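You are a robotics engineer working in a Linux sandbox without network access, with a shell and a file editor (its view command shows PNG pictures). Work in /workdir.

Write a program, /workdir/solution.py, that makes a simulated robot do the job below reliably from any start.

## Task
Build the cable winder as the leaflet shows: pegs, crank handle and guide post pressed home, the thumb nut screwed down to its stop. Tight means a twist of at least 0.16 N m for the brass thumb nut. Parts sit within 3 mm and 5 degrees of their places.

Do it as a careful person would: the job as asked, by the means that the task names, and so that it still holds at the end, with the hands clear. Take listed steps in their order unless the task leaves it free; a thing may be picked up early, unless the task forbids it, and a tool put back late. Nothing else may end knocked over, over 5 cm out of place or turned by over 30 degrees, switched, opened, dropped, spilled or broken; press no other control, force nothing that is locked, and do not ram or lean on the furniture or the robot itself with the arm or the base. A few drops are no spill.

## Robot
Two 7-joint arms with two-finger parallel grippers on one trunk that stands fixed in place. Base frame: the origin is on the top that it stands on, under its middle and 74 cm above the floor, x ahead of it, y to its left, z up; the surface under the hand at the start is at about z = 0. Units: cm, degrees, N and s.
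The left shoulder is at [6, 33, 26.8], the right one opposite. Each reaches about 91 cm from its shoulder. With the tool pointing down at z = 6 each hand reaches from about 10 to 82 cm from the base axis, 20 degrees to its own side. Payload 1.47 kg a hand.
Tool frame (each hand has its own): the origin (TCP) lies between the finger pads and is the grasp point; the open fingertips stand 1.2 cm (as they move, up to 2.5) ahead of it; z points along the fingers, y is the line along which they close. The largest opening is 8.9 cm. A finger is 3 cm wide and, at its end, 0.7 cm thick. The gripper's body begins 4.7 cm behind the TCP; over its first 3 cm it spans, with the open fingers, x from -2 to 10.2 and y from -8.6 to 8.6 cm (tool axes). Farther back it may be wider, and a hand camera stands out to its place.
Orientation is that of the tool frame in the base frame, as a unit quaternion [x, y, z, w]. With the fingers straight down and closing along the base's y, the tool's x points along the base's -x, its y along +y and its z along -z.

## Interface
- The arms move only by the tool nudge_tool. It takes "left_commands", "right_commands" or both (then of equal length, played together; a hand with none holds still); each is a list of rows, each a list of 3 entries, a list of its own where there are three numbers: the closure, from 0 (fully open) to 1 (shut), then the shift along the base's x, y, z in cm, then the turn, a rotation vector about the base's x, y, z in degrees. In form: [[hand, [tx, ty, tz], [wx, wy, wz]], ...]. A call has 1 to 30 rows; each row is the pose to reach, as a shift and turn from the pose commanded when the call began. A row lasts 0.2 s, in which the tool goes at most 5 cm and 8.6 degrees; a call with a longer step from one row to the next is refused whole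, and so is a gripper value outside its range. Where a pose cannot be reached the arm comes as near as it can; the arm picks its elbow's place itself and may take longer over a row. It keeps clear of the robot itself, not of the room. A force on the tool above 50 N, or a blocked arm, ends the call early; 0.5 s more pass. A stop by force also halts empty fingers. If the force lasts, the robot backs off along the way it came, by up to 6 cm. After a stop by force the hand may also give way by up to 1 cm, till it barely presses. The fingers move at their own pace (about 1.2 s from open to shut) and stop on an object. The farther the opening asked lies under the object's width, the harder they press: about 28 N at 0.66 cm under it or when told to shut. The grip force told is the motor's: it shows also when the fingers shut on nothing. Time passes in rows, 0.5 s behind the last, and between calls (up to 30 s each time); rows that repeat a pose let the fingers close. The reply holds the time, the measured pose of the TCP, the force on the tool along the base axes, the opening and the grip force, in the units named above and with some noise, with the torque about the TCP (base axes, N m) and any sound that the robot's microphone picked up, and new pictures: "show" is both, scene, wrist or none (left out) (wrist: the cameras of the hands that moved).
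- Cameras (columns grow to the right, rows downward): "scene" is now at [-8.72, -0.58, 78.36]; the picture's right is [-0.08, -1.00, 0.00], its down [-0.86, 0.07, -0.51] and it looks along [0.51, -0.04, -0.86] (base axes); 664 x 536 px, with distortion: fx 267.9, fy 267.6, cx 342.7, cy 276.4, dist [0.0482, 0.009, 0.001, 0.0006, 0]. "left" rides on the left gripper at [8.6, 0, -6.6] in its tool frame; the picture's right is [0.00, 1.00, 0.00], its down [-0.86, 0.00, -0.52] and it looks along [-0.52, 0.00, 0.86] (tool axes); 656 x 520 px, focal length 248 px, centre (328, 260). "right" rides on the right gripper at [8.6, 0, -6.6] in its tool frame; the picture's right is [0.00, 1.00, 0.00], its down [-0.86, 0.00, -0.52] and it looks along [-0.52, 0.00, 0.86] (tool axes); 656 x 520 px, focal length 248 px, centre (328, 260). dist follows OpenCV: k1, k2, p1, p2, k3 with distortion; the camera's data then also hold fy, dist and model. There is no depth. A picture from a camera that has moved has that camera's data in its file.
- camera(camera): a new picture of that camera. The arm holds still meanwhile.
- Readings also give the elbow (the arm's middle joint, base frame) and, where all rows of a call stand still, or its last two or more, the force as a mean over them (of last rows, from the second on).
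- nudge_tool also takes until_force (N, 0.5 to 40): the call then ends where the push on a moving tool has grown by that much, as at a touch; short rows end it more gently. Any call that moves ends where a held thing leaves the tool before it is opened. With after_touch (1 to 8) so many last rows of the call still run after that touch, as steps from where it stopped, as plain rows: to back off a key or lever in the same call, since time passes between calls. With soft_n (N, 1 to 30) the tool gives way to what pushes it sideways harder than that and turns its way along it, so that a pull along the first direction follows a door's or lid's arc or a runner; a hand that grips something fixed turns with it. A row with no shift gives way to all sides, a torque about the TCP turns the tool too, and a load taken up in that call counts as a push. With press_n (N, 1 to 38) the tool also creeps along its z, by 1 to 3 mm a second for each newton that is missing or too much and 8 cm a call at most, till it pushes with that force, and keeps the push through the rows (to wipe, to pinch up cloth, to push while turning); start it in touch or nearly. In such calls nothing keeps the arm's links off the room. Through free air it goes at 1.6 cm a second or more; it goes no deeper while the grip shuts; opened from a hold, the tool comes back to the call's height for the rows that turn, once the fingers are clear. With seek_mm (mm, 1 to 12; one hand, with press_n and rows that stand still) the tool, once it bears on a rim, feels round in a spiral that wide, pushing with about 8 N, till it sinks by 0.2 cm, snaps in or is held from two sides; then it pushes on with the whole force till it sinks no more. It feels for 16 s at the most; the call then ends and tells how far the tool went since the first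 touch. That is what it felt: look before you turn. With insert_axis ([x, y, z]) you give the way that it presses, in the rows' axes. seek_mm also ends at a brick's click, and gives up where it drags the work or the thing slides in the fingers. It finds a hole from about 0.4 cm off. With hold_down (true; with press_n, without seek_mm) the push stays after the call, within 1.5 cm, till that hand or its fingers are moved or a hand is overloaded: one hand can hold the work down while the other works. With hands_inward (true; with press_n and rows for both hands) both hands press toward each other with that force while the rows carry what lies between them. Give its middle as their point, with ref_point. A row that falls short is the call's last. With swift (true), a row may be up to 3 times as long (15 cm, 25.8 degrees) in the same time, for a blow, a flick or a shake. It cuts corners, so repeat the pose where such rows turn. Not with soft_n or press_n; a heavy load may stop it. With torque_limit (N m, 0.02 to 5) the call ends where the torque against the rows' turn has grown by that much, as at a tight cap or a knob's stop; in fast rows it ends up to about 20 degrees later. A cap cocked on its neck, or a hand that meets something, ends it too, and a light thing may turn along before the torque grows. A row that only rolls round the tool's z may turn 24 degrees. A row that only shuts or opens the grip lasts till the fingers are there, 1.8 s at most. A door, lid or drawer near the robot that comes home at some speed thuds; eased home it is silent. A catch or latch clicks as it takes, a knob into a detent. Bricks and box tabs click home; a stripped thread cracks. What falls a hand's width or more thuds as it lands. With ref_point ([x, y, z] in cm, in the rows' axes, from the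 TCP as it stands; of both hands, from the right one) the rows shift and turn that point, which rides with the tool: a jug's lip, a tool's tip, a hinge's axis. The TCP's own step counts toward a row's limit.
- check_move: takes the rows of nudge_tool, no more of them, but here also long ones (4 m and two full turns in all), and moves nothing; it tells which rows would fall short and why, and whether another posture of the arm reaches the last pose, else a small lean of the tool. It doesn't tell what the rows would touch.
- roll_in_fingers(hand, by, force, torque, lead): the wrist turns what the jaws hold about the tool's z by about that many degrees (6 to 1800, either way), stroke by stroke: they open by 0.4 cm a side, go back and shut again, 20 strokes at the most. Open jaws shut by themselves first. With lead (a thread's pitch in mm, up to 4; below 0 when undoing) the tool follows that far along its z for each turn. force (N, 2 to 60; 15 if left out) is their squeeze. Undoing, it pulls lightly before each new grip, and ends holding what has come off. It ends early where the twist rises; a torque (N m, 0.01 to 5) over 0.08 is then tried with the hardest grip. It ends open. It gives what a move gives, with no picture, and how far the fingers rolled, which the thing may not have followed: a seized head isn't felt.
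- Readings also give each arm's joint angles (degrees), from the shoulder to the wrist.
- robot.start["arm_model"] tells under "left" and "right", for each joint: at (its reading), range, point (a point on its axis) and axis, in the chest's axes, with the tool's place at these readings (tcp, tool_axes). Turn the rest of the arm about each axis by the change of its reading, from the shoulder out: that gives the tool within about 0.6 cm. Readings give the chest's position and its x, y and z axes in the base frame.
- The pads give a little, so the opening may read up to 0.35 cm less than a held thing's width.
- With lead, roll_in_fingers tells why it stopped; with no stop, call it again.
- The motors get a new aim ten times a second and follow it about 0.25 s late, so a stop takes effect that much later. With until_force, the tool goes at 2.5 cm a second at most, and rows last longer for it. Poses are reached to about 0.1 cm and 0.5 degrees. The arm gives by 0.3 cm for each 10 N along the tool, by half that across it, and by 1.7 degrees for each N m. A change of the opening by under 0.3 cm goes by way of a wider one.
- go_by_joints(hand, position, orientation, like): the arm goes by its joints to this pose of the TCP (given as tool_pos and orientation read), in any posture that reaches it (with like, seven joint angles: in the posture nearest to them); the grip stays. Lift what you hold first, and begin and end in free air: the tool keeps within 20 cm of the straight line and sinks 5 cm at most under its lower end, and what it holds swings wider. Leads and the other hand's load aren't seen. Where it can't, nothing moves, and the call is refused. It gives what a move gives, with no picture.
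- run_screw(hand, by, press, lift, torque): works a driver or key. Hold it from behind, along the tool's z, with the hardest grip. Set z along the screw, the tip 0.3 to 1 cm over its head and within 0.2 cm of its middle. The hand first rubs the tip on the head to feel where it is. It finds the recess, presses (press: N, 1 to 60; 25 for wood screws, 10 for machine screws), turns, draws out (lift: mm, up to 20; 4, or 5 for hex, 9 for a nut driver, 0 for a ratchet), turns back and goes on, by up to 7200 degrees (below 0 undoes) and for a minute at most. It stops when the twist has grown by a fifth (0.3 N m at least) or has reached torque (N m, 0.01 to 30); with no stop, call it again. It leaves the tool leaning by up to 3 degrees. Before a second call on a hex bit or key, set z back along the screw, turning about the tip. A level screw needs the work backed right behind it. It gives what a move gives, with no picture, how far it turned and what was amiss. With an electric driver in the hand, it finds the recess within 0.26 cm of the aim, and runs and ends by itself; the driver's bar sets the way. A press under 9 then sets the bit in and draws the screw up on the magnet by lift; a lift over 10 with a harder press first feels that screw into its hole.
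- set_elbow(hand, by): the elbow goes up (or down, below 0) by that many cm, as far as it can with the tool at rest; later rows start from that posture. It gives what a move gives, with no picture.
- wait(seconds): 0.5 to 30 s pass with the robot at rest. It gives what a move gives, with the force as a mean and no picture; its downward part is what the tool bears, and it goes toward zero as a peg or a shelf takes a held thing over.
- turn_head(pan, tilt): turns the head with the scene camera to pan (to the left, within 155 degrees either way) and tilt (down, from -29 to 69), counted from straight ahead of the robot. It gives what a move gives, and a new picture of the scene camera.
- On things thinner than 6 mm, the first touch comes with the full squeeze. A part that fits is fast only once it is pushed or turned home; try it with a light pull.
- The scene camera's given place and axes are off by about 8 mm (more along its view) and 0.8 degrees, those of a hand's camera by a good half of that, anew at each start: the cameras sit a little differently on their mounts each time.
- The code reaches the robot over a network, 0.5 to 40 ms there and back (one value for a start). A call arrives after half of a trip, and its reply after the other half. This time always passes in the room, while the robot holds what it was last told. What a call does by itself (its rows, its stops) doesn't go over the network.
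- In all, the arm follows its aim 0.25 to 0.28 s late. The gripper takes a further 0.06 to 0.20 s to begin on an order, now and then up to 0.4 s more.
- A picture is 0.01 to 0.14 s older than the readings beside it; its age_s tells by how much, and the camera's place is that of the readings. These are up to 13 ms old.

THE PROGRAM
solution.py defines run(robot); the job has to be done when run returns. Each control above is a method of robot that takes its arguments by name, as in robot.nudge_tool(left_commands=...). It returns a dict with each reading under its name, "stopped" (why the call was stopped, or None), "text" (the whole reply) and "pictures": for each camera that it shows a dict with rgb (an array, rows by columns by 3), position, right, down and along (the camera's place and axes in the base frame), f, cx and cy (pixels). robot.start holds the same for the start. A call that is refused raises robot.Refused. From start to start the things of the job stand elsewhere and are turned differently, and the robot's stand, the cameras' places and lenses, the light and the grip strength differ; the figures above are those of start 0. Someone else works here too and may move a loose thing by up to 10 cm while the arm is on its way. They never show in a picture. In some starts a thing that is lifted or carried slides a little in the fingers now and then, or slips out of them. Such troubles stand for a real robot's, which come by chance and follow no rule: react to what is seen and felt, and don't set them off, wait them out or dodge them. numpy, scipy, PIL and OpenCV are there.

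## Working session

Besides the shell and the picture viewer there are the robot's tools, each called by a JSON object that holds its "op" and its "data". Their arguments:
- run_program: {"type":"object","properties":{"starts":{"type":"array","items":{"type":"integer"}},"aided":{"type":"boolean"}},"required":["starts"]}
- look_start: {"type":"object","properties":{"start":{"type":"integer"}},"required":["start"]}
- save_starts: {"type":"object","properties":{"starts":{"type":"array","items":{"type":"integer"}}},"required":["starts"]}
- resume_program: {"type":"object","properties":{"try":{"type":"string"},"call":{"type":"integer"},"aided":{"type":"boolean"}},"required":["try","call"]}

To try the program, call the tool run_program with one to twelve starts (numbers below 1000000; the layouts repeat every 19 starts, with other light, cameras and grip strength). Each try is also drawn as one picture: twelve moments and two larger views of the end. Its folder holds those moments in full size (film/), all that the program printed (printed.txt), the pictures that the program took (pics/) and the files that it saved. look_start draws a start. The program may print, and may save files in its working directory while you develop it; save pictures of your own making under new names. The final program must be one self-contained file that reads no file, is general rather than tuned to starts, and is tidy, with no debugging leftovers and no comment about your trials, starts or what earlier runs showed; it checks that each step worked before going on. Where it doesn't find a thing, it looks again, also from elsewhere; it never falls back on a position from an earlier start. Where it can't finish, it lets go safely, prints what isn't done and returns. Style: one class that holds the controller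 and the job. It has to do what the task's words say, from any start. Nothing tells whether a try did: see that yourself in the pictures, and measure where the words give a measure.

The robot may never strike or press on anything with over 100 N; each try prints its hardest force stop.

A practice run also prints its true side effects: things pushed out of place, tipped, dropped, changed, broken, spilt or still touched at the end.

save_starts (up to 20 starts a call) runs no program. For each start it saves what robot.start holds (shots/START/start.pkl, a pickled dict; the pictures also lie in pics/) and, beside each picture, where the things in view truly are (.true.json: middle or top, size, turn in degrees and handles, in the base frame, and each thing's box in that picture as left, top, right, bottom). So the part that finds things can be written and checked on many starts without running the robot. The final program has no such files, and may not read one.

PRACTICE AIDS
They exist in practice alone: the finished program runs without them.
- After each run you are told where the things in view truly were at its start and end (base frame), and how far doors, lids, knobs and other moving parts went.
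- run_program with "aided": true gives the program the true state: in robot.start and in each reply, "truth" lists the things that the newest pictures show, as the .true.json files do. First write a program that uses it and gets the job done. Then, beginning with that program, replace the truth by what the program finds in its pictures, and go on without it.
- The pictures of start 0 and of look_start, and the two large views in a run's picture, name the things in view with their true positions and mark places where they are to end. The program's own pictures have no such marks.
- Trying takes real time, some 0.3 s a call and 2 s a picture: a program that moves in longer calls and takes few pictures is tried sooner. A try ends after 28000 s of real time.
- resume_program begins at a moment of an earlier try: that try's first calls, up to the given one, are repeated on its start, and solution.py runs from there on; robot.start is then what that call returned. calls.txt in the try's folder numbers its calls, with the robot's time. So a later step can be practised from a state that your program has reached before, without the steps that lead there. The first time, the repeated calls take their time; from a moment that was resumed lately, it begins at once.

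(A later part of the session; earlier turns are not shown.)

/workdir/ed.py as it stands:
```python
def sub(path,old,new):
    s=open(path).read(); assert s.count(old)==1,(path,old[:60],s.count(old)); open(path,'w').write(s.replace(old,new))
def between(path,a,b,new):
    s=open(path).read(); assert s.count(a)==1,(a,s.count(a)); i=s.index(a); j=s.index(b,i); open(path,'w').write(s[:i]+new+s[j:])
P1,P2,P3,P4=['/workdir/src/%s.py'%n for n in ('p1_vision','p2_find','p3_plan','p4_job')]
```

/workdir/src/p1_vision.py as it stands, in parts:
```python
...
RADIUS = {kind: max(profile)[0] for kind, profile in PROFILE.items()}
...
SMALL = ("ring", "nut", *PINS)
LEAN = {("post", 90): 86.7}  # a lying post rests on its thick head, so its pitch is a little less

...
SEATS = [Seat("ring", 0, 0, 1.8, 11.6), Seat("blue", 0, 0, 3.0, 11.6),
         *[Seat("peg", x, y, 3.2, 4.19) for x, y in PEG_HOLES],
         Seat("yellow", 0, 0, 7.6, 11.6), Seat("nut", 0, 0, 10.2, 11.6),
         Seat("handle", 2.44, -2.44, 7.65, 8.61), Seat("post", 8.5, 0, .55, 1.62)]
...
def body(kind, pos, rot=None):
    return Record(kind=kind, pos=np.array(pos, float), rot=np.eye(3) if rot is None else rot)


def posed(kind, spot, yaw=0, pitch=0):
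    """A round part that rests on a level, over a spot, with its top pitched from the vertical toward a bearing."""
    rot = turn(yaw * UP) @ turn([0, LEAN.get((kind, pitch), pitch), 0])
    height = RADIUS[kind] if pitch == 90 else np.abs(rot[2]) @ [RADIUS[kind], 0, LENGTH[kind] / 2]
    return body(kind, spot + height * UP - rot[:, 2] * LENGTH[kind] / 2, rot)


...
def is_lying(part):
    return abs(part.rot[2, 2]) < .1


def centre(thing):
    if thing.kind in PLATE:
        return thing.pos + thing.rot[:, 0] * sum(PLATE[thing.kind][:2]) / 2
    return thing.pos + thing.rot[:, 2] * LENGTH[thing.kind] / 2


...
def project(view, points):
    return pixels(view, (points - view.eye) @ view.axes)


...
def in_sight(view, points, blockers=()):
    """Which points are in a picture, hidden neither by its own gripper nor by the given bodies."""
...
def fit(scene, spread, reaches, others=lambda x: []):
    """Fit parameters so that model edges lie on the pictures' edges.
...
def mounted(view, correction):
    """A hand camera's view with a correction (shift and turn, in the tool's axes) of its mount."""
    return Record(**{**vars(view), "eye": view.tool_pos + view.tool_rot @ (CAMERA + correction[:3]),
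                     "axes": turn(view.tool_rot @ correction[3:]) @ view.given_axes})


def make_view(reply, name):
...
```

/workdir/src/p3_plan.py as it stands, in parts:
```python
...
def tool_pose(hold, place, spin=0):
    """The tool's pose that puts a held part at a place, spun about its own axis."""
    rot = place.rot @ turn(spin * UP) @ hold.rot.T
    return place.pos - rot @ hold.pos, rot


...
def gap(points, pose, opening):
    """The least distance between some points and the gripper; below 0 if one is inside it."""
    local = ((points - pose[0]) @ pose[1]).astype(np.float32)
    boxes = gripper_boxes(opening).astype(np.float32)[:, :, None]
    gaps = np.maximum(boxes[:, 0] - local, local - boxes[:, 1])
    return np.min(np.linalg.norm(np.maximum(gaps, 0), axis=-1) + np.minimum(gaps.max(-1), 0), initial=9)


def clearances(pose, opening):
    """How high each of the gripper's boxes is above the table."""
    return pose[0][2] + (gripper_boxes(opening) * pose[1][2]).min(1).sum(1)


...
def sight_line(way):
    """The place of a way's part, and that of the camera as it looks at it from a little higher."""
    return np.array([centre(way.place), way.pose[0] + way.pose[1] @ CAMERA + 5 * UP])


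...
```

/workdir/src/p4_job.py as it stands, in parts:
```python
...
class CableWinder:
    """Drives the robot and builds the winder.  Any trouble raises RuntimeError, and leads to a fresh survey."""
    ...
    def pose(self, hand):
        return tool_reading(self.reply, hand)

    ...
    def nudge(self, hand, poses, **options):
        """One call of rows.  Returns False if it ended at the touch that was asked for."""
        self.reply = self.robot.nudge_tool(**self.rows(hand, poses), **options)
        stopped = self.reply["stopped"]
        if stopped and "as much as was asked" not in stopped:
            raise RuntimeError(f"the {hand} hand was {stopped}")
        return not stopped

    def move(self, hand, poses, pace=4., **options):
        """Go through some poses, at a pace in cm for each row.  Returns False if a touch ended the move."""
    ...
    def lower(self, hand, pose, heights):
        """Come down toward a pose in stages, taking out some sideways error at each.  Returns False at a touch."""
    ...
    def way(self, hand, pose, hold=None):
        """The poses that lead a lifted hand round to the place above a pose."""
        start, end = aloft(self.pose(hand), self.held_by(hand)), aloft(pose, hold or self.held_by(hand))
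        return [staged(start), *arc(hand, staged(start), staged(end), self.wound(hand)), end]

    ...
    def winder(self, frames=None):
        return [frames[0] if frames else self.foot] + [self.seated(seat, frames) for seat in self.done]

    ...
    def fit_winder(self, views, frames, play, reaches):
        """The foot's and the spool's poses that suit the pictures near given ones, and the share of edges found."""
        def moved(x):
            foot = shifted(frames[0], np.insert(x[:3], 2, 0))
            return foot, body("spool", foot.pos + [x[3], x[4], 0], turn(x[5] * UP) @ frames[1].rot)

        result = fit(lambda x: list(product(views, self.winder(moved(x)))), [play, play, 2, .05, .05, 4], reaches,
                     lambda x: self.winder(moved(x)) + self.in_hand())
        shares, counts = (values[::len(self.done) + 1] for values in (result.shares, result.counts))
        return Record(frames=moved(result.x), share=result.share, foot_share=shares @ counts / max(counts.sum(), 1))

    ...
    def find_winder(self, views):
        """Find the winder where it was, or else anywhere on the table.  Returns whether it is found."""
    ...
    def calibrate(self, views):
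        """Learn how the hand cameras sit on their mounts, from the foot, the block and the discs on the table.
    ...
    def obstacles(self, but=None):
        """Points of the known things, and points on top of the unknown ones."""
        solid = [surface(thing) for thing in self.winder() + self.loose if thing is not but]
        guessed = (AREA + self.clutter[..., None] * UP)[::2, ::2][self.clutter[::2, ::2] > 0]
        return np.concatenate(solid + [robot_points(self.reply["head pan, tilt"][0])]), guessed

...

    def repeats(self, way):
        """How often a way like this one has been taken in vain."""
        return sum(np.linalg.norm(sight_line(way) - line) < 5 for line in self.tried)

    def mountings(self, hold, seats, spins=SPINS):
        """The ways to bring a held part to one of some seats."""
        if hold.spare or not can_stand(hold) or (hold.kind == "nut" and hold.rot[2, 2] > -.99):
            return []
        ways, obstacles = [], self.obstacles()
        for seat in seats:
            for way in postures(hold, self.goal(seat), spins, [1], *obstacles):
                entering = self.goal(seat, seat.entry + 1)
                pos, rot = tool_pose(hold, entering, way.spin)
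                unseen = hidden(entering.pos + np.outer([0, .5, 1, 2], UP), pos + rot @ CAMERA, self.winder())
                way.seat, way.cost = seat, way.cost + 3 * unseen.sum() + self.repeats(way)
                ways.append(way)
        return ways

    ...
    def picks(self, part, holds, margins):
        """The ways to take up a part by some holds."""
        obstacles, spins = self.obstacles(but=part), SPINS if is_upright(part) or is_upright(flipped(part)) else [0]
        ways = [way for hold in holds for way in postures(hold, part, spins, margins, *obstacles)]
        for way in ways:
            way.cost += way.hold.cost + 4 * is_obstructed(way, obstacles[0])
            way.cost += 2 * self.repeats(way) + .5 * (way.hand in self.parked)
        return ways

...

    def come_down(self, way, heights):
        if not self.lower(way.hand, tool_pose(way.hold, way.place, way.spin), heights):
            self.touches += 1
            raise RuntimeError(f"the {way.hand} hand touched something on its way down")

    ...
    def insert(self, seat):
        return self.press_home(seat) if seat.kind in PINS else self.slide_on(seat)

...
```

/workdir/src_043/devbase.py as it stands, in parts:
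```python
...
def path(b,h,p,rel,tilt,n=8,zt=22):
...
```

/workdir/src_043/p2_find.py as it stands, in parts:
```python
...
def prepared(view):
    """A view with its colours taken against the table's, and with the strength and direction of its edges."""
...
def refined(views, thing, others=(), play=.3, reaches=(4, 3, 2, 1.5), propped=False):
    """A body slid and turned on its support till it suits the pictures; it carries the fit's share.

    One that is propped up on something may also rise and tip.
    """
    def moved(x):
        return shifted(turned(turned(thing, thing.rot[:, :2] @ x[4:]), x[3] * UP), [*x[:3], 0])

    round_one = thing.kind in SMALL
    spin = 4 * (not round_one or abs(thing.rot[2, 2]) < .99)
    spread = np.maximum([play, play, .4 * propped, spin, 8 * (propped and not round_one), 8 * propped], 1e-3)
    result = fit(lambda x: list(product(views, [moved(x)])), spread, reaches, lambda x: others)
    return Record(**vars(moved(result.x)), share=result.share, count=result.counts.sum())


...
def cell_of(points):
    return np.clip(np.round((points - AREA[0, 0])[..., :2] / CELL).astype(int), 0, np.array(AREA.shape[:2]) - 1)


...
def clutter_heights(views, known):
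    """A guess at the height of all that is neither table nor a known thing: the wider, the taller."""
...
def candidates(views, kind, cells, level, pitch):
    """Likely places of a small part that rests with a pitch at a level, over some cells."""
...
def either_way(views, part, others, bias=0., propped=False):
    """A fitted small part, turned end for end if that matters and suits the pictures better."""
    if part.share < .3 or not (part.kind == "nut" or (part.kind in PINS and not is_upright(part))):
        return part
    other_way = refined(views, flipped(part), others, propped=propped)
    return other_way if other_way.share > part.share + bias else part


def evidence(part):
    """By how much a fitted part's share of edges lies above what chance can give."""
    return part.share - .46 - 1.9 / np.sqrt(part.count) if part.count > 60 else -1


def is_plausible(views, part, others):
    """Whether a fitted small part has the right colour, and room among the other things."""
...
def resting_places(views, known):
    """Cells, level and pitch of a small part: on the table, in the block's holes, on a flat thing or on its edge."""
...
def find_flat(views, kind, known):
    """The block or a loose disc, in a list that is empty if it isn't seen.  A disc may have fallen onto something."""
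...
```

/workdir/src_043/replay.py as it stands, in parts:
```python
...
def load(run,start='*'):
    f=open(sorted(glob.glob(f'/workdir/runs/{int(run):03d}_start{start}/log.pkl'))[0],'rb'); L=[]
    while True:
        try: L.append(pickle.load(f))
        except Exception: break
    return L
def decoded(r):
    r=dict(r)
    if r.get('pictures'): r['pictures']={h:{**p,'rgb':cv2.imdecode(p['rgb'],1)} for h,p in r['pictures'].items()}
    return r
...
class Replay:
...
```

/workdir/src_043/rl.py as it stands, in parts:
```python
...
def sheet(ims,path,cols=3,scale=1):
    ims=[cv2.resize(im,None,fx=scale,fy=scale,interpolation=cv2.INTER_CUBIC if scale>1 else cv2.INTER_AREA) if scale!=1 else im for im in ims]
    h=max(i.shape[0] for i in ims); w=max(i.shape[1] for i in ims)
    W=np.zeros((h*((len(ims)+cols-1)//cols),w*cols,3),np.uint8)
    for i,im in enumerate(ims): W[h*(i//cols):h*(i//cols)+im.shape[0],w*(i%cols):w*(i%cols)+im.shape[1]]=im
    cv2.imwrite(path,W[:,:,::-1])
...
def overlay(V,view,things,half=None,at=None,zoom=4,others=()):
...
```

View /workdir/v/x.png

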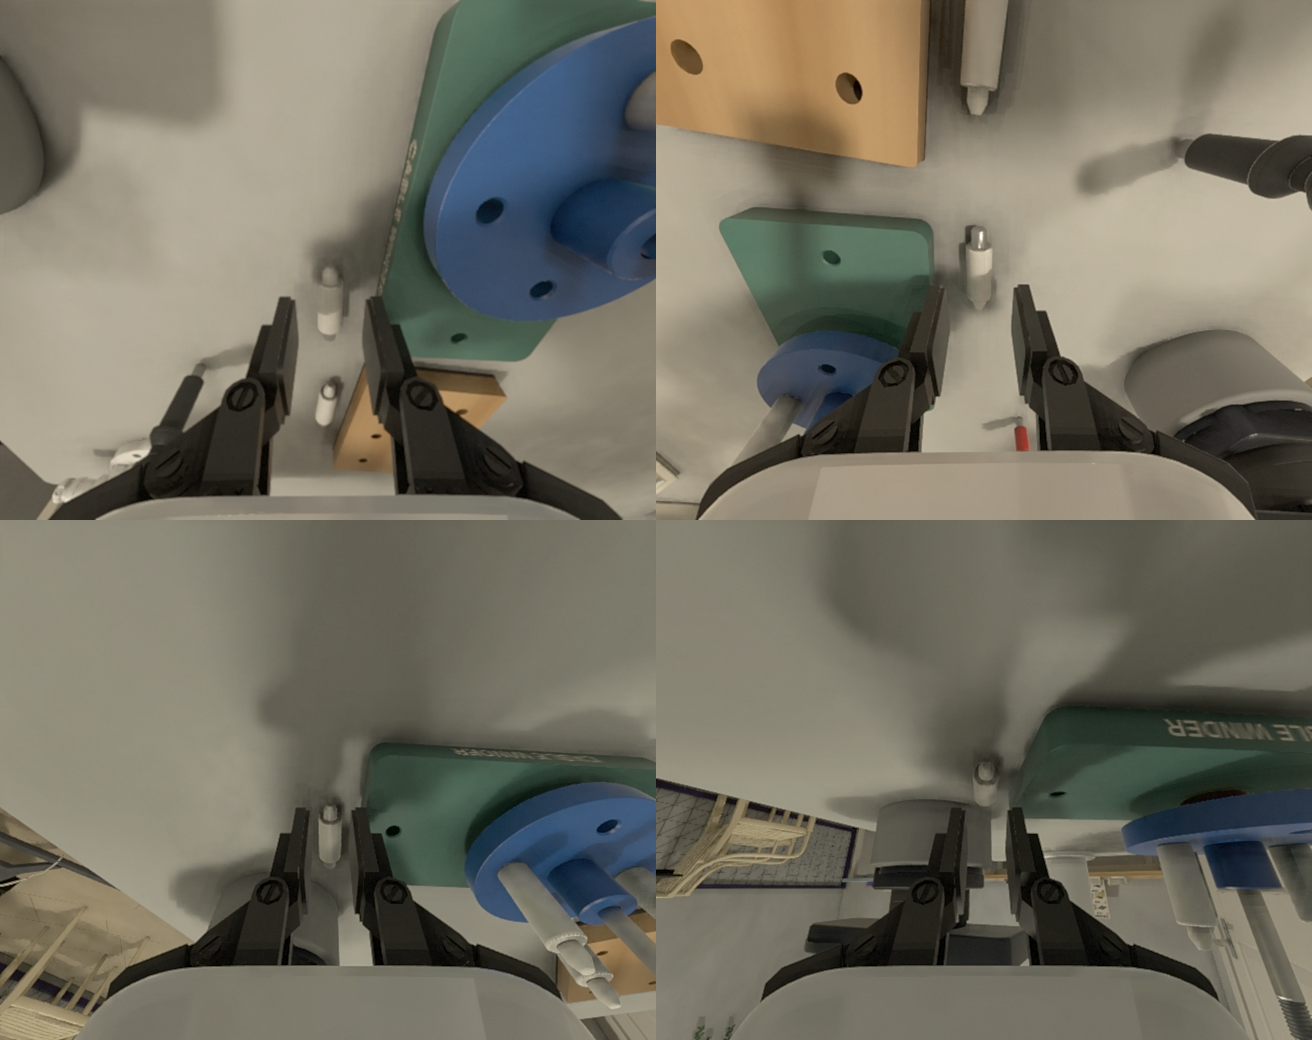

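```bash
cd /workdir && cat > t57.py <<'E'
import sys; sys.path.insert(0,'src')
from replay import *
from p4_job import *
L=load(44,'412'); ims=[]
for n in range(622,725):
    r=L[n][2]
    if L[n][0]=='nudge_tool' and r.get('pictures'):
        r=decoded(r); h=list(r['pictures'])[0]; v=make_view(r,h); P=np.array([[18.9,-22.2,.8]])
        u=project(v,P)[0]; s=in_sight(v,P)[0]
        im=(255*(r['pictures'][h]['rgb']/255.)**.7).astype(np.uint8)
        z=3; M=np.array([[z,0,110-z*u[0]],[0,z,110-z*u[1]]]); o=cv2.warpAffine(im,M,(220,220),flags=cv2.INTER_CUBIC)
        cv2.putText(o,f'{n} {h[0]} {int(s)} d{np.linalg.norm(v.eye-P):.0f}',(3,14),0,.5,(255,255,0),1); ims.append(o)
while len(ims)%7: ims.append(ims[0]*0)
cv2.imwrite('v/x.png',np.vstack([np.hstack(ims[i:i+7]) for i in range(0,len(ims),7)])[:,:,::-1])
E
python3 t57.py; sed -n 260,395p src/p1_vision.py
```

```text
    steps = []
    for (start, start_rot), (end, end_rot) in zip(poses, poses[1:]):
        twist = turn_between(start_rot, end_rot)
        count = int(1 + max(np.linalg.norm(end - start) / length, np.linalg.norm(twist) / angle))
        steps += [(start + share * (end - start), turn(share * twist) @ start_rot)
                  for share in np.arange(1, count + 1) / count]
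    return steps


# ---------------------------------------------------------------------------- pictures

def pixels(view, local):
    """The pixels of points given in a camera's own axes."""
    flat = local[..., :2] / np.maximum(local[..., 2:], .5)
    if view.dist is not None:
        square = np.sum(flat ** 2, -1, keepdims=True)
        flat = flat * (1 + view.dist[0] * square + view.dist[1] * square ** 2)
    return flat * view.focal + view.centre


def project(view, points):
    return pixels(view, (points - view.eye) @ view.axes)


def sample(image, spots):
    """An image's values at fractional pixels."""
    flat = spots.reshape(-1, 2).astype(np.float32)
    padded = np.pad(flat, ((0, -len(flat) % 1024 + 1024), (0, 0))).reshape(-1, 1024, 2)
    values = cv2.remap(image, padded, None, cv2.INTER_LINEAR, borderMode=cv2.BORDER_REPLICATE)
    return values.reshape(-1, *image.shape[2:])[:len(flat)].reshape(spots.shape[:-1] + image.shape[2:])


def hidden(points, eye, blockers):
    """Which points some bodies hide from an eye."""
    steps = np.concatenate([np.arange(.08, 2, .12), np.arange(2, 14, .3)])
    path = points[:, None] + unit(eye - points)[:, None] * steps[:, None]
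    return np.any([inside(thing, path).any(1) for thing in blockers], 0)


def in_sight(view, points, blockers=()):
    """Which points are in a picture, hidden neither by its own gripper nor by the given bodies."""
    spots = project(view, points)
    seen = ((points - view.eye) @ view.axes[:, 2] > 2) & np.all((spots > 4) & (spots < view.size - 5), 1)
    if view.hand:
        eye = (view.eye - view.tool_pos) @ view.tool_rot
        rays = (points - view.eye) @ view.tool_rot + 1e-9
        hits = (view.boxes[:, :, None] - eye) / rays
        enter, leave = hits.min(1).max(-1), hits.max(1).min(-1)
        seen &= ~np.any((enter < leave) & (enter < 1) & (leave > 0), 0)
    return seen & ~hidden(points, view.eye, blockers) if blockers else seen


def visible_edges(view, thing, others=()):
    """A body's edge points in its own frame, with their pixels and their normals in the picture."""
    points, tangents, outward = model_edges(thing.kind, (view.eye - thing.pos) @ thing.rot)
    world = thing.pos + points @ thing.rot.T
    seen = in_sight(view, world + .04 * outward @ thing.rot.T, [thing, *others])
    spots = project(view, world[seen])
    along = unit(project(view, world[seen] + .01 * tangents[seen] @ thing.rot.T) - spots)
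    return points[seen], spots, along[:, ::-1] * [1, -1]


def match_edges(view, spots, normals, reach):
    """For each model point, the offset along its normal to the likeliest edge, and its contrast."""
    offsets = np.arange(-reach - 1.5, reach + 1.51, .5)
    lines = spots[:, None] + normals[:, None] * offsets[:, None]
    colours = sum(sample(view.image, lines + side * normals[:, None, ::-1] * [1, -1]) for side in (-1, 0, 1)) / 3
    change = np.linalg.norm(colours[:, 2:] - colours[:, :-2], axis=-1)
    contrast = change / (np.linalg.norm(colours[:, 1:-1], axis=-1) + 40)
    middle, offsets = change[:, 1:-1], offsets[2:-2]
    peaks = (middle >= change[:, :-2]) & (middle >= change[:, 2:])
    merit = peaks * np.sqrt(contrast[:, 1:-1]) * np.exp(-.5 * (offsets / reach) ** 2)
    best, rows = merit.argmax(1), np.arange(len(spots))
    before, peak, after = (change[rows, best + i] for i in range(3))
    shift = np.clip(.5 * (before - after) / np.minimum(before - 2 * peak + after, -1e-6), -.5, .5)
    return offsets[best] + .5 * shift, contrast[rows, best + 1] * peaks[rows, best]


def fit(scene, spread, reaches, others=lambda x: []):
    """Fit parameters so that model edges lie on the pictures' edges.

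    scene(x) lists (view, body) pairs and others(x) the bodies that may hide them; spread is how far each
    parameter is expected to be from 0, and reaches how many pixels away an edge is sought in each round.
    The result holds x, its standard errors, and for each pair the share of edge points found.
    """
    spread = np.array(spread, float)
    x = np.zeros(len(spread))
    for reach in reaches:
        targets = []
        for view, thing in scene(x):
            points, spots, normals = visible_edges(view, thing, others(x))
            offsets, contrast = match_edges(view, spots, normals, reach)
            targets.append((points, normals, np.sum(spots * normals, 1) + offsets, contrast))

        def misses(x):
            return np.concatenate([np.sum(project(view, thing.pos + points @ thing.rot.T) * normals, 1) - aim
                                   for (view, thing), (points, normals, aim, _) in zip(scene(x), targets)])

        contrast = np.concatenate([target[3] for target in targets])
        miss = misses(x)
        slopes = np.stack([(misses(x + 1e-3 * axis) - miss) / 1e-3 for axis in np.eye(len(x))], 1)
        step = np.zeros(len(x))
        for width in np.geomspace(reach, max(.35, reach / 6), 6):
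            weights = np.clip(contrast / .04, 0, 1) ** 2 / (1 + ((miss + slopes @ step) / width) ** 2) ** 2
            normal = slopes.T @ (slopes * weights[:, None]) + np.diag(spread ** -2)
            step = -np.linalg.solve(normal, slopes.T @ (weights * miss) + x / spread ** 2)
        x = x + step
    found = (np.abs(miss + slopes @ step) < .8) * np.clip(contrast / .02 - .5, 0, 1)
    shares = np.split(found, np.cumsum([len(target[0]) for target in targets])[:-1])
    return Record(x=x, error=np.sqrt(np.diag(np.linalg.inv(normal))), counts=np.array([len(s) for s in shares]),
                  shares=np.array([s.sum() / max(len(s), 1) for s in shares]), share=found.sum() / max(len(found), 1))


def best_fit(results):
    return max(results, key=lambda result: result.share)


def mounted(view, correction):
    """A hand camera's view with a correction (shift and turn, in the tool's axes) of its mount."""
    return Record(**{**vars(view), "eye": view.tool_pos + view.tool_rot @ (CAMERA + correction[:3]),
                     "axes": turn(view.tool_rot @ correction[3:]) @ view.given_axes})


def make_view(reply, name):
    picture = reply["pictures"][name]
    axes = np.array([picture["right"], picture["down"], picture["along"]], float).T
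    view = Record(hand=None, rgb=picture["rgb"], eye=np.array(picture["position"], float), axes=axes, given_axes=axes,
                  image=cv2.GaussianBlur(picture["rgb"].astype(np.float32), (0, 0), .6),
                  focal=np.array([picture["f"], picture.get("fy", picture["f"])], float),
                  centre=np.array([picture["cx"], picture["cy"]], float) - .5,
                  size=np.array(picture["rgb"].shape[1::-1]),
                  dist=np.array(picture["dist"], float) if "dist" in picture else None)
    if name != "scene":
        view.hand, view.boxes = name, gripper_boxes(reply[name + "_grip_width"] + .16)[:-1]
        view.tool_pos, view.tool_rot = tool_reading(reply, name)
    return view
```

View /workdir/v/x.png

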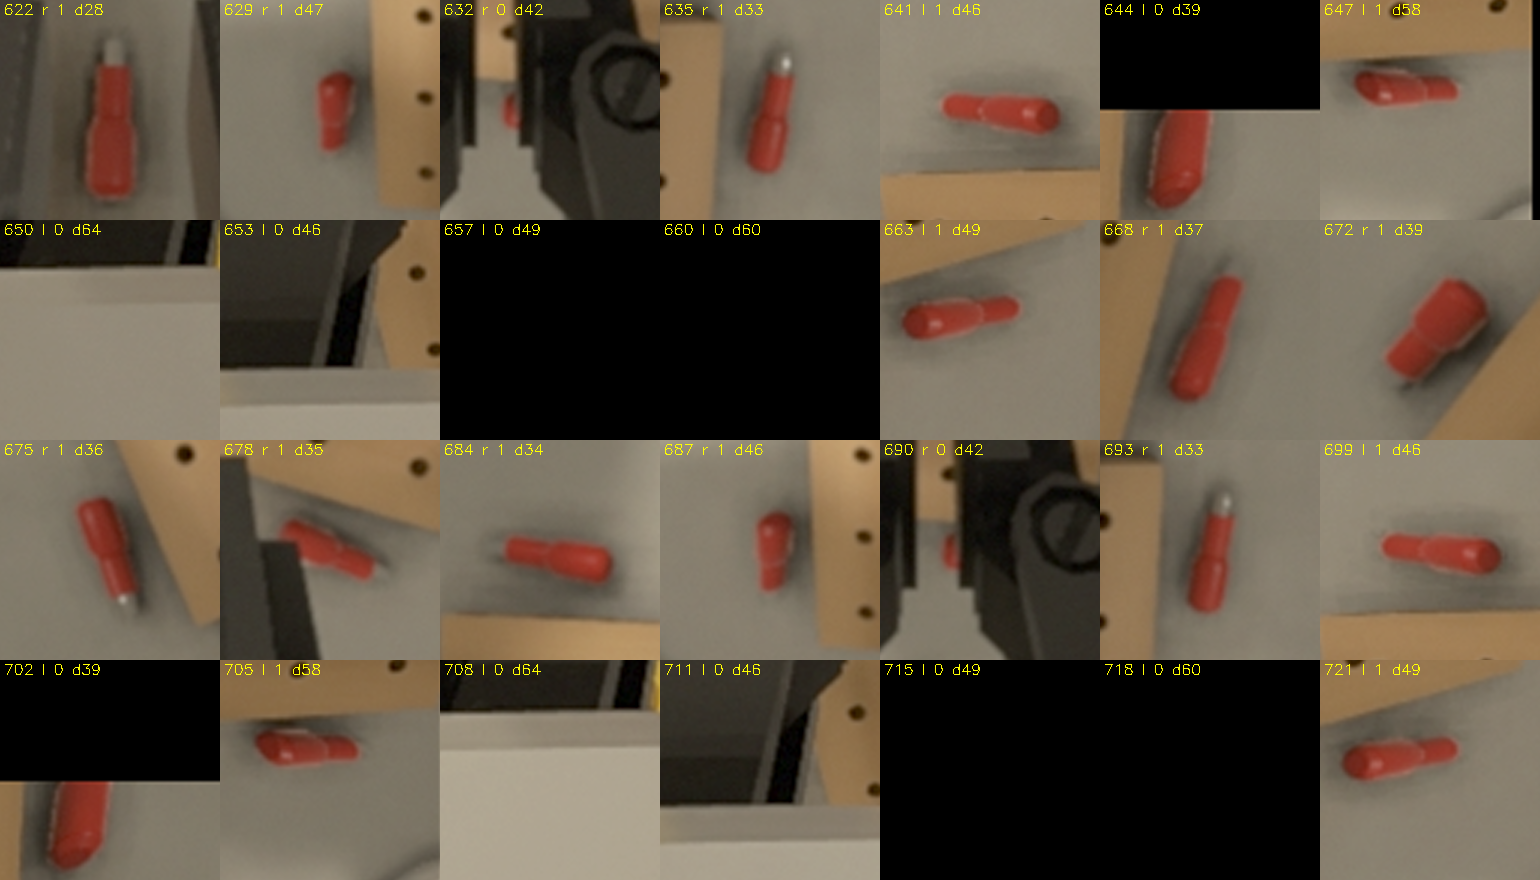

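```bash
cd /workdir && cat > t58.py <<'E'
import sys,time; sys.path.insert(0,'src')
from replay import *
from p4_job import *
L=load(44,'412')
def views_of(a,b,corr):
    out=[]
    for n in range(a,b):
        r=L[n][2]
        if L[n][0]=='nudge_tool' and r.get('pictures'):
            r=decoded(r); h=list(r['pictures'])[0]; out.append(prepared(mounted(make_view(r,h),corr[h])))
    return out
j=CableWinder(Replay(L)); j.foot=j.spool=body('foot',[25.4,-3,0])
first=views_of(1,40,j.correction); print(len(first),j.calibrate(first))
pickle.dump(j.correction,open('/tmp/corr412.pkl','wb'))
V=views_of(624,651,j.correction); print(len(V))
j.done=SEATS[:8]; print(j.find_winder(V), j.foot.pos)
known=j.winder()+find_flat(V,'block',j.winder())
C=clutter_heights(V,known); c=cell_of(np.array([18.9,-22.2,0])); print('clutter',C[c[0]-4:c[0]+5,c[1]-4:c[1]+5].round(0))
for cells,level,pitch in resting_places(V,known):
    for g in candidates(V,'handle',cells,level,pitch):
        f=either_way(V,refined(V,g,known,propped=0<pitch<90),known,propped=0<pitch<90)
        print(level,pitch,cells[tuple(c)],centre(g).round(1),centre(f).round(2),f.rot[:,2].round(2),round(f.share,2),f.count,round(evidence(f),2),is_plausible(V,f,known))
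import matplotlib.cm as cm
cv2.imwrite('v/x.png',cv2.resize((cm.viridis(np.clip(C,0,12)/12)[::-1,::-1,2::-1]*255).astype(np.uint8),None,fx=4,fy=4,interpolation=0))
E
python3 t58.py
```

```text
9 True
7
True [24.80114402  0.73994513  0.        ]
clutter [[0. 0. 0. 0. 0. 0. 0. 0. 0.]
 [0. 0. 0. 0. 0. 0. 0. 0. 0.]
 [0. 3. 3. 3. 3. 3. 3. 3. 3.]
 [0. 3. 3. 3. 3. 3. 3. 3. 3.]
 [3. 3. 3. 3. 3. 3. 3. 3. 3.]
 [0. 3. 3. 3. 3. 3. 3. 3. 3.]
 [0. 0. 0. 0. 3. 3. 3. 3. 3.]
 [0. 0. 0. 0. 0. 3. 3. 3. 3.]
 [0. 0. 0. 0. 0. 0. 0. 0. 0.]]
0 0 True [ 20.4 -19.4   2.6] [ 20.52 -19.34   2.65] [0. 0. 1.] 0.24 413 -0.31 True
0 0 True [31.6 39.4  2.6] [31.5  39.08  2.65] [0. 0. 1.] 0.29 220 -0.29 False
0 0 True [ 19.4 -19.9   2.6] [ 19.23 -20.14   2.65] [0. 0. 1.] 0.19 436 -0.36 True
0 0 True [ 20.1 -21.6   2.6] [ 20.02 -21.65   2.65] [0. 0. 1.] 0.27 336 -0.3 True
0.85 0 False [ 21.4 -19.4   3.5] [ 21.17 -19.66   3.5 ] [0. 0. 1.] 0.19 386 -0.36 True
0.85 0 False [ 29.1 -24.4   3.5] [ 29.28 -24.16   3.5 ] [-0. -0.  1.] 0.13 166 -0.48 False
0 90 True [ 18.9 -22.1   0.8] [ 18.95 -22.23   0.79] [0.12 0.99 0.  ] 0.51 406 -0.05 True
0 90 True [44.9 41.6  0.8] [44.87 41.52  0.79] [ 0.01  1.   -0.  ] 0.36 244 -0.22 False
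0 90 True [ 29.1 -12.6   0.8] [ 28.93 -13.04   0.79] [-1.    0.03  0.  ] 0.59 225 0.0 False
0 90 True [ 29.9 -12.6   0.8] [ 30.   -12.76   0.79] [ 1. -0. -0.] 0.48 298 -0.09 False
1.799866218006668 0 False [ 21.4 -18.6   4.4] [ 21.18 -18.73   4.45] [-0.  0.  1.] 0.29 453 -0.26 True
1.799866218006668 0 False [ 21.4 -19.4   4.4] [ 21.22 -19.55   4.45] [0. 0. 1.] 0.23 421 -0.33 True
1.799866218006668 0 False [ 21.6 -16.4   4.4] [ 21.85 -16.37   4.45] [ 0. -0.  1.] 0.19 414 -0.36 True
0 72 True [ 19.4 -21.1   1.6] [ 19.25 -21.42   1.12] [0.26 0.94 0.22] 0.42 396 -0.13 True
0 72 True [ 19.1 -22.4   1.6] [ 19.11 -22.49   1.32] [0.21 0.92 0.35] 0.42 347 -0.14 True
0 72 True [ 23.9 -12.1   1.6] [ 24.11 -12.26   1.43] [-0.88 -0.37 -0.29] 0.38 368 -0.18 False
0 72 True [ 30.4 -19.4   1.6] [ 30.8  -19.52   1.75] [-0.07  0.99  0.15] 0.27 180 -0.33 False
0 55 True [ 19.4 -22.4   2.2] [ 19.3  -22.29   1.98] [0.31 0.76 0.57] 0.38 286 -0.19 True
0 55 True [ 19.6 -20.9   2.2] [ 19.62 -21.43   2.28] [-0.25  0.59 -0.77] 0.43 440 -0.12 True
0 55 True [ 23.6 -11.6   2.2] [ 23.73 -12.06   1.79] [-0.69 -0.5  -0.52] 0.39 336 -0.17 False
0 55 True [ 24.4 -26.9   2.2] [ 24.38 -26.92   1.81] [-0.86 -0.19  0.47] 0.36 140 -0.26 False
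0 35 True [ 19.9 -21.4   2.6] [ 19.58 -21.2    2.49] [-0.22  0.48 -0.85] 0.38 449 -0.17 True
0 35 True [ 19.4 -22.4   2.6] [ 19.51 -22.43   2.59] [0.41 0.36 0.84] 0.35 307 -0.22 True
0 35 True [ 20.4 -19.4   2.6] [ 20.22 -20.08   2.25] [-0.57 -0.16 -0.8 ] 0.38 569 -0.16 True
0 35 True [ 19.4 -23.9   2.6] [ 19.57 -23.52   2.75] [0.45 0.4  0.8 ] 0.27 283 -0.3 TrueTraceback (most recent call last):
  File "/workdir/t58.py", line 23, in <module>
    import matplotlib.cm as cm
ModuleNotFoundError: No module named 'matplotlib'
```

```bash
cd /workdir && cat > t59.py <<'E'
import sys,glob; sys.path.insert(0,'src')
from replay import *
from collections import Counter
import re
for d in sorted(glob.glob('runs/0[2-4]*_start*')):
    p=d+'/printed.txt'
    try: t=open(p).read()
    except: continue
    if 'DROPPED' not in t: continue
    run,st=re.search(r'(\d+)_start(\d+)',d).groups()
    try: L=load(run,st)
    except Exception: continue
    c=Counter()
    for n,k,r in L:
        for t in r.get('truth') or []:
            if t.get('tilt',0)>60 and t.get('foot_top_z',[9])[0]<.1 and any(s in t['name'] for s in ('handle','post','winding')): c[(t['name'][:12],t['tilt'],t['centre'][2],tuple(t['foot_top_z']))]+=1
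    print(d,[(k,v) for k,v in c.items() if v>3])
E
timeout 560 python3 t59.py
```

```text
runs/025_start38 [(('winding peg', 90, 0.7, (-0.3, 1.7)), 750)]
runs/025_start39 [(('winding peg', 90, 0.7, (0.0, 1.4)), 176), (('winding peg', 90, 0.7, (-0.3, 1.7)), 58)]
runs/025_start41 [(('black guide ', 86, 0.9, (-0.6, 2.3)), 390)]
runs/025_start42 [(('winding peg', 90, 0.7, (-0.2, 1.6)), 267)]
runs/025_start44 [(('winding peg', 90, 0.7, (-0.2, 1.7)), 232), (('winding peg', 90, 0.7, (-0.3, 1.7)), 15)]
runs/025_start45 [(('winding peg', 90, 0.7, (-0.1, 1.6)), 129), (('winding peg', 90, 0.7, (-0.1, 1.5)), 16)]
runs/025_start46 [(('winding peg', 90, 0.7, (-0.3, 1.7)), 105)]
runs/025_start47 [(('winding peg', 90, 0.7, (-0.2, 1.6)), 492)]
runs/026_start48 []
runs/026_start49 []
runs/026_start50 []
runs/026_start51 []
runs/026_start52 []
runs/026_start54 [(('winding peg', 90, -73.3, (-74.1, -72.5)), 249)]
runs/027_start57 [(('red crank ha', 90, 0.8, (-0.1, 1.7)), 57), (('black guide ', 86, 0.9, (-0.4, 2.1)), 42), (('black guide ', 87, 0.8, (-0.4, 2.1)), 24)]
runs/027_start58 [(('winding peg', 90, 0.7, (-0.3, 1.7)), 232), (('black guide ', 87, 0.8, (-0.6, 2.3)), 13)]
runs/027_start60 [(('black guide ', 86, 0.9, (-0.6, 2.3)), 727), (('winding peg', 90, 0.7, (-0.3, 1.7)), 272), (('red crank ha', 85, 0.8, (-0.5, 2.0)), 124)]
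runs/027_start61 [(('black guide ', 86, 0.9, (-0.4, 2.1)), 53)]
runs/027_start63 [(('winding peg', 90, 0.7, (-0.2, 1.6)), 69), (('winding peg', 90, 0.7, (-0.1, 1.5)), 69), (('red crank ha', 90, 0.8, (-0.2, 1.8)), 45)]
runs/027_start64 [(('winding peg', 90, 0.7, (-0.2, 1.6)), 173), (('winding peg', 90, 0.7, (-0.1, 1.5)), 91), (('winding peg', 90, 0.7, (0.0, 1.4)), 75), (('winding peg', 90, 0.7, (-0.3, 1.6)), 86), (('winding peg', 90, 0.7, (-0.3, 1.7)), 114), (('red crank ha', 85, 0.8, (-0.6, 2.1)), 151), (('red crank ha', 90, 0.8, (-0.2, 1.9)), 12), (('red crank ha', 85, 0.8, (-0.5, 2.0)), 34), (('red crank ha', 90, 0.8, (-0.2, 1.7)), 12)]
runs/027_start65 []
runs/027_start66 [(('winding peg', 90, 0.7, (-0.2, 1.6)), 130), (('winding peg', 90, 0.7, (-0.1, 1.5)), 55), (('red crank ha', 85, 0.8, (-0.3, 1.9)), 40), (('black guide ', 86, 0.9, (-0.4, 2.1)), 210), (('red crank ha', 85, 0.7, (-0.4, 1.9)), 12), (('red crank ha', 87, 0.8, (-0.3, 1.8)), 14), (('red crank ha', 90, 0.8, (-0.1, 1.8)), 38), (('black guide ', 87, 0.8, (-0.4, 2.1)), 15)]
runs/044_start412 [(('winding peg', 90, 0.7, (-0.1, 1.5)), 344), (('winding peg', 90, 0.7, (-0.3, 1.7)), 130), (('winding peg', 89, 0.7, (-0.1, 1.6)), 5), (('red crank ha', 85, 0.8, (-0.6, 2.1)), 290), (('red crank ha', 90, 0.8, (-0.3, 1.9)), 13), (('black guide ', 86, 0.9, (-0.5, 2.2)), 42), (('black guide ', 86, 0.9, (-0.4, 2.1)), 14)]
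runs/044_start413 [(('winding peg', 90, 0.7, (-0.1, 1.5)), 323), (('winding peg', 90, 0.7, (-0.2, 1.7)), 41), (('winding peg', 90, 0.7, (-0.3, 1.7)), 15), (('red crank ha', 90, 0.8, (-0.3, 1.9)), 89), (('black guide ', 86, 0.9, (-0.3, 2.0)), 46)]
runs/044_start415 [(('winding peg', 90, 0.7, (0.0, 1.4)), 131), (('winding peg', 90, 0.7, (-0.2, 1.7)), 46), (('winding peg', 90, 0.7, (-0.2, 1.6)), 95), (('winding peg', 90, 0.7, (-0.3, 1.7)), 13), (('winding peg', 90, 0.7, (-0.1, 1.5)), 13), (('winding peg', 90, 0.7, (-0.1, 1.6)), 418)]
runs/044_start417 [(('winding peg', 90, 0.7, (-0.1, 1.5)), 333), (('red crank ha', 85, 0.8, (-0.4, 1.9)), 46), (('red crank ha', 85, 0.8, (-0.6, 2.1)), 44), (('black guide ', 86, 0.9, (-0.6, 2.3)), 54)]
runs/044_start419 [(('winding peg', 90, 0.7, (-0.3, 1.7)), 303), (('winding peg', 89, 0.7, (-0.3, 1.7)), 4), (('red crank ha', 90, 0.8, (-0.3, 1.9)), 48), (('black guide ', 86, 0.9, (-0.4, 2.1)), 44), (('black guide ', 87, 0.8, (-0.4, 2.1)), 15)]
runs/044_start422 [(('winding peg', 90, 0.7, (-0.1, 1.5)), 528), (('winding peg', 90, 0.7, (-0.2, 1.6)), 389)]
```

```bash
cd /workdir && cat > t60.py <<'E'
import sys,time,re; sys.path.insert(0,'src')
from replay import *
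import p1_vision
from p4_job import *
def views_of(L,a,b,corr,most=99):
    out=[]
    for n in range(a,min(b,len(L))):
        r=L[n][2]
        if L[n][0]=='nudge_tool' and r.get('pictures') and len(out)<most:
            r=decoded(r); h=list(r['pictures'])[0]; out.append(prepared(mounted(make_view(r,h),corr[h])))
    return out
for run,st in [(44,412),(44,413),(44,417),(44,419),(27,57),(27,60),(27,63),(27,64),(27,66)]:
    L=load(run,str(st)); lines=open(f'runs/{run:03d}_start{st}/printed.txt').read().split('\n')
    j=CableWinder(Replay(L)); j.calibrate(views_of(L,1,45,j.correction,8))
    for i,l in enumerate(lines):
        if l.startswith('DROPPED handle'):
            n=next(int(x.split()[0]) for x in lines[i:] if re.match(r'\s+\d+ t\d',x))
            V=views_of(L,n,n+45,j.correction,7)
            T=[t for _,_,r in L[n:n+45] for t in r.get('truth') or [] if 'crank' in t['name']]
            if not T: continue
            t=T[-1]; c=np.array(t['centre']); out=[]
            if c[2]>1: continue
            for pitch in (90,87.5,85):
                p1_vision.LEAN[('handle',90)]=pitch
                f=max((refined(V,posed('handle',c*[1,1,0],yaw,90)) for yaw in range(0,360,15)),key=lambda f:f.share)
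                out.append('%s: %.2f ev %.2f'%(pitch,f.share,evidence(f)))
            print(run,st,t['tilt'],c,f.count,out,flush=True)
E
timeout 570 python3 t60.py
```

```text
44 412 85 [ 18.9 -22.2   0.8] 402 ['90: 0.56 ev 0.01', '87.5: 0.53 ev -0.03', '85: 0.54 ev -0.02']
44 413 90 [ 23.8 -23.4   0.8] 497 ['90: 0.76 ev 0.21', '87.5: 0.72 ev 0.17', '85: 0.66 ev 0.12']
27 60 85 [32.7  1.3  0.8] 527 ['90: 0.59 ev 0.05', '87.5: 0.60 ev 0.06', '85: 0.65 ev 0.10']
```

```bash
cd /workdir && cat > t61.py <<'E'
import sys,time,re; sys.path.insert(0,'src')
from replay import *
import p1_vision, p4_job as M, rl
from p4_job import *
np.set_printoptions(precision=2,suppress=True)
L=load(44,'412'); corr=pickle.load(open('/tmp/corr412.pkl','rb')); print(corr)
V=[]
for n in range(624,680):
    r=L[n][2]
    if L[n][0]=='nudge_tool' and r.get('pictures'):
        r=decoded(r); h=list(r['pictures'])[0]; V.append(prepared(mounted(make_view(r,h),corr[h])))
V=[v for v in V if in_sight(v,np.array([[18.9,-22.2,.8]]))[0]]
g=posed('handle',np.array([18.95,-22.23,0]),83,90)
a=refined(V,g); b=refined(V,a,propped=True); b=refined(V,b,propped=True)
for f in (a,b): print(f.pos,centre(f),f.rot[:,2],f.share)
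for v in V:
    print(v.hand,[ '%.2f %s'%(f.share,centre(f)) for f in (refined([v],a),refined([v],b))])
rl.sheet([rl.overlay(M,v,[f]) for f in (a,b) for v in V[:5]],'v/x.png',cols=5,scale=.62)
E
python3 t61.py
```

```text
{'left': array([-0.12,  0.15, -0.42, -0.44, -0.05,  0.39]), 'right': array([-0.01, -0.09,  0.25, -0.22,  0.11,  0.34])}
[ 18.67 -24.84   0.79] [ 18.97 -22.21   0.79] [0.11 0.99 0.  ] 0.47863477
[ 18.49 -24.75   0.24] [ 18.91 -22.16   0.58] [0.16 0.98 0.13] 0.6623026
right ['0.50 [ 18.95 -22.16   0.79]', '0.72 [ 18.95 -22.09   0.58]']
right ['0.57 [ 18.93 -22.15   0.79]', '0.55 [ 18.87 -22.14   0.58]']
left ['0.49 [ 18.91 -22.24   0.79]', '0.77 [ 18.89 -22.2    0.58]']
left ['0.53 [ 19.03 -22.18   0.79]', '0.73 [ 18.92 -22.2    0.58]']
left ['0.56 [ 18.97 -22.28   0.79]', '0.83 [ 18.9  -22.21   0.58]']
right ['0.55 [ 18.9  -22.2    0.79]', '0.74 [ 18.86 -22.16   0.58]']
right ['0.62 [ 19.05 -22.11   0.79]', '0.83 [ 18.92 -22.1    0.58]']
right ['0.69 [ 18.99 -22.18   0.79]', '0.61 [ 18.88 -22.19   0.58]']
right ['0.60 [ 18.87 -21.99   0.79]', '0.70 [ 18.82 -22.1    0.58]']
```

View /workdir/v/x.png

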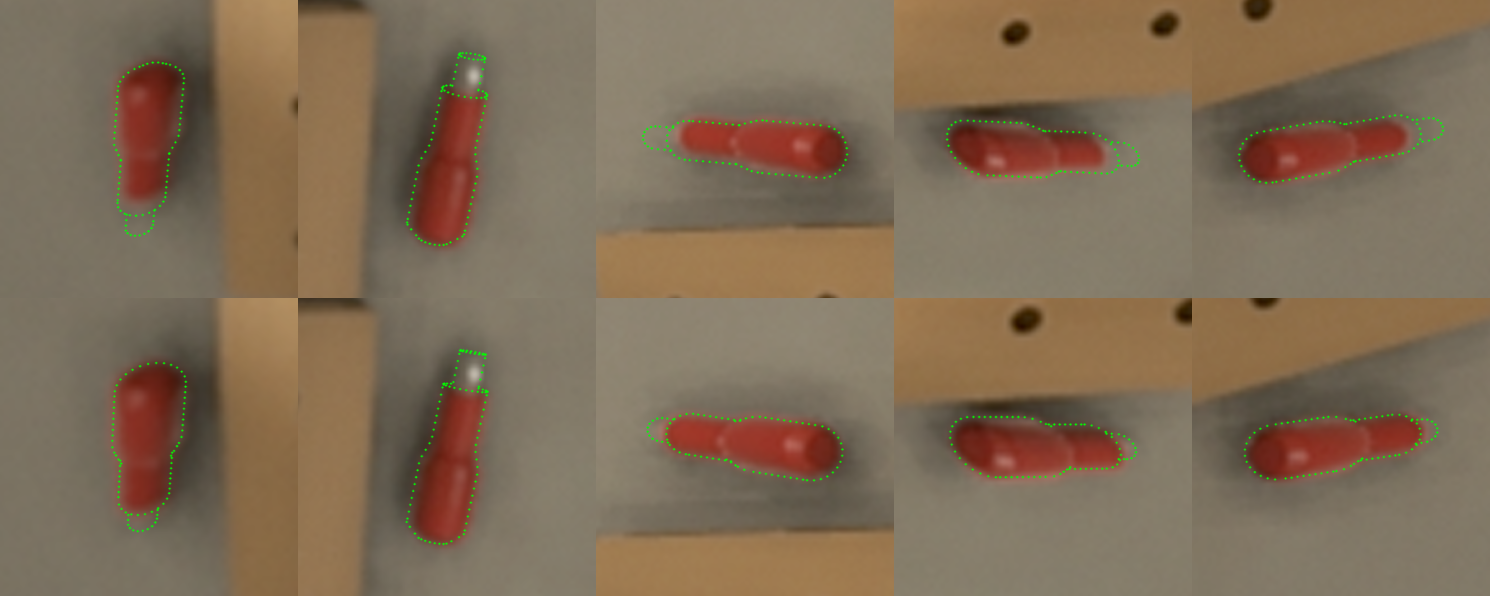

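```bash
cd /workdir && cp -r src src_044 && PYTHONPATH=/workdir python3 - <<'E'
from ed import *
sub(P1,'''LEAN = {("post", 90): 86.7}  # a lying post rests on its thick head, so its pitch is a little less''',
'''LEAN = {("post", 90): 86.7, ("handle", 90): 87.5}  # these lie on their thick heads, so their pitch is a little less''')
sub(P2,'''    One that is propped up on something may also rise and tip.
    """''','''    One that is propped up on something may also rise and tip.  A lying handle rests either flat or on its pin,
    so it may rock a little while it is matched.
    """''')
sub(P2,'''    spread = np.maximum([play, play, .4 * propped, spin, 8 * (propped and not round_one), 8 * propped], 1e-3)
    result = fit(lambda x: list(product(views, [moved(x)])), spread, reaches, lambda x: others)
    return Record(**vars(moved(result.x)), share=result.share, count=result.counts.sum())
''','''    freedom = propped or .4 * (thing.kind == "handle" and is_lying(thing))
    spread = np.maximum([play, play, .4 * freedom, spin, 8 * (propped and not round_one), 8 * freedom], 1e-3)
    result = fit(lambda x: list(product(views, [moved(x)])), spread, reaches, lambda x: others)
    found = moved(result.x * [1, 1, propped, 1, 1, propped])
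    return Record(**vars(found), share=result.share, count=result.counts.sum())
''')
sub(P4,'''    def repeats(self, way):
        """How often a way like this one has been taken in vain."""
        return sum(np.linalg.norm(sight_line(way) - line) < 5 for line in self.tried)
''','''    def repeat_cost(self, way):
        """A cost that grows fast with how often a way like this one has been taken in vain."""
        return sum(np.linalg.norm(sight_line(way) - line) < 5 for line in self.tried) ** 2
''')
sub(P4,'3 * unseen.sum() + self.repeats(way)','3 * unseen.sum() + self.repeat_cost(way)')
sub(P4,'2 * self.repeats(way)','2 * self.repeat_cost(way)')
sub(P4,'''    def come_down(self, way, heights):
        if not self.lower(way.hand, tool_pose(way.hold, way.place, way.spin), heights):
            self.touches += 1
''','''    def draw_aside(self, way):
        """Draw a lying part that is between the open fingertips away from whatever keeps them from going deeper."""
        pos, rot = self.pose(way.hand)
        if is_lying(way.place) and clearances((pos, rot), way.opening).min() < 1.7 * RADIUS[way.place.kind]:
            solid = self.obstacles(but=way.place)[0]
            shift = max(np.outer([0, -1.5, 1.5], rot[:, 1]),
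                        key=lambda shift: gap(solid, (way.pose[0] + shift, rot), way.opening))
            self.move(way.hand, [(pos + shift, rot)], .2, until_force=6)

    def come_down(self, way, heights):
        if not self.lower(way.hand, tool_pose(way.hold, way.place, way.spin), heights):
            self.touches += 1
            if not self.hand:
                self.draw_aside(way)
''')
E
python3 t60.py | head; sed -i 's/for pitch in (90,87.5,85)/for pitch in (87.5,)/' t60.py
```

```text
44 412 85 [ 18.9 -22.2   0.8] 398 ['90: 0.66 ev 0.11', '87.5: 0.67 ev 0.12', '85: 0.68 ev 0.12']
44 413 90 [ 23.8 -23.4   0.8] 494 ['90: 0.76 ev 0.21', '87.5: 0.76 ev 0.21', '85: 0.77 ev 0.22']
27 60 85 [32.7  1.3  0.8] 521 ['90: 0.66 ev 0.12', '87.5: 0.66 ev 0.11', '85: 0.66 ev 0.11']
```

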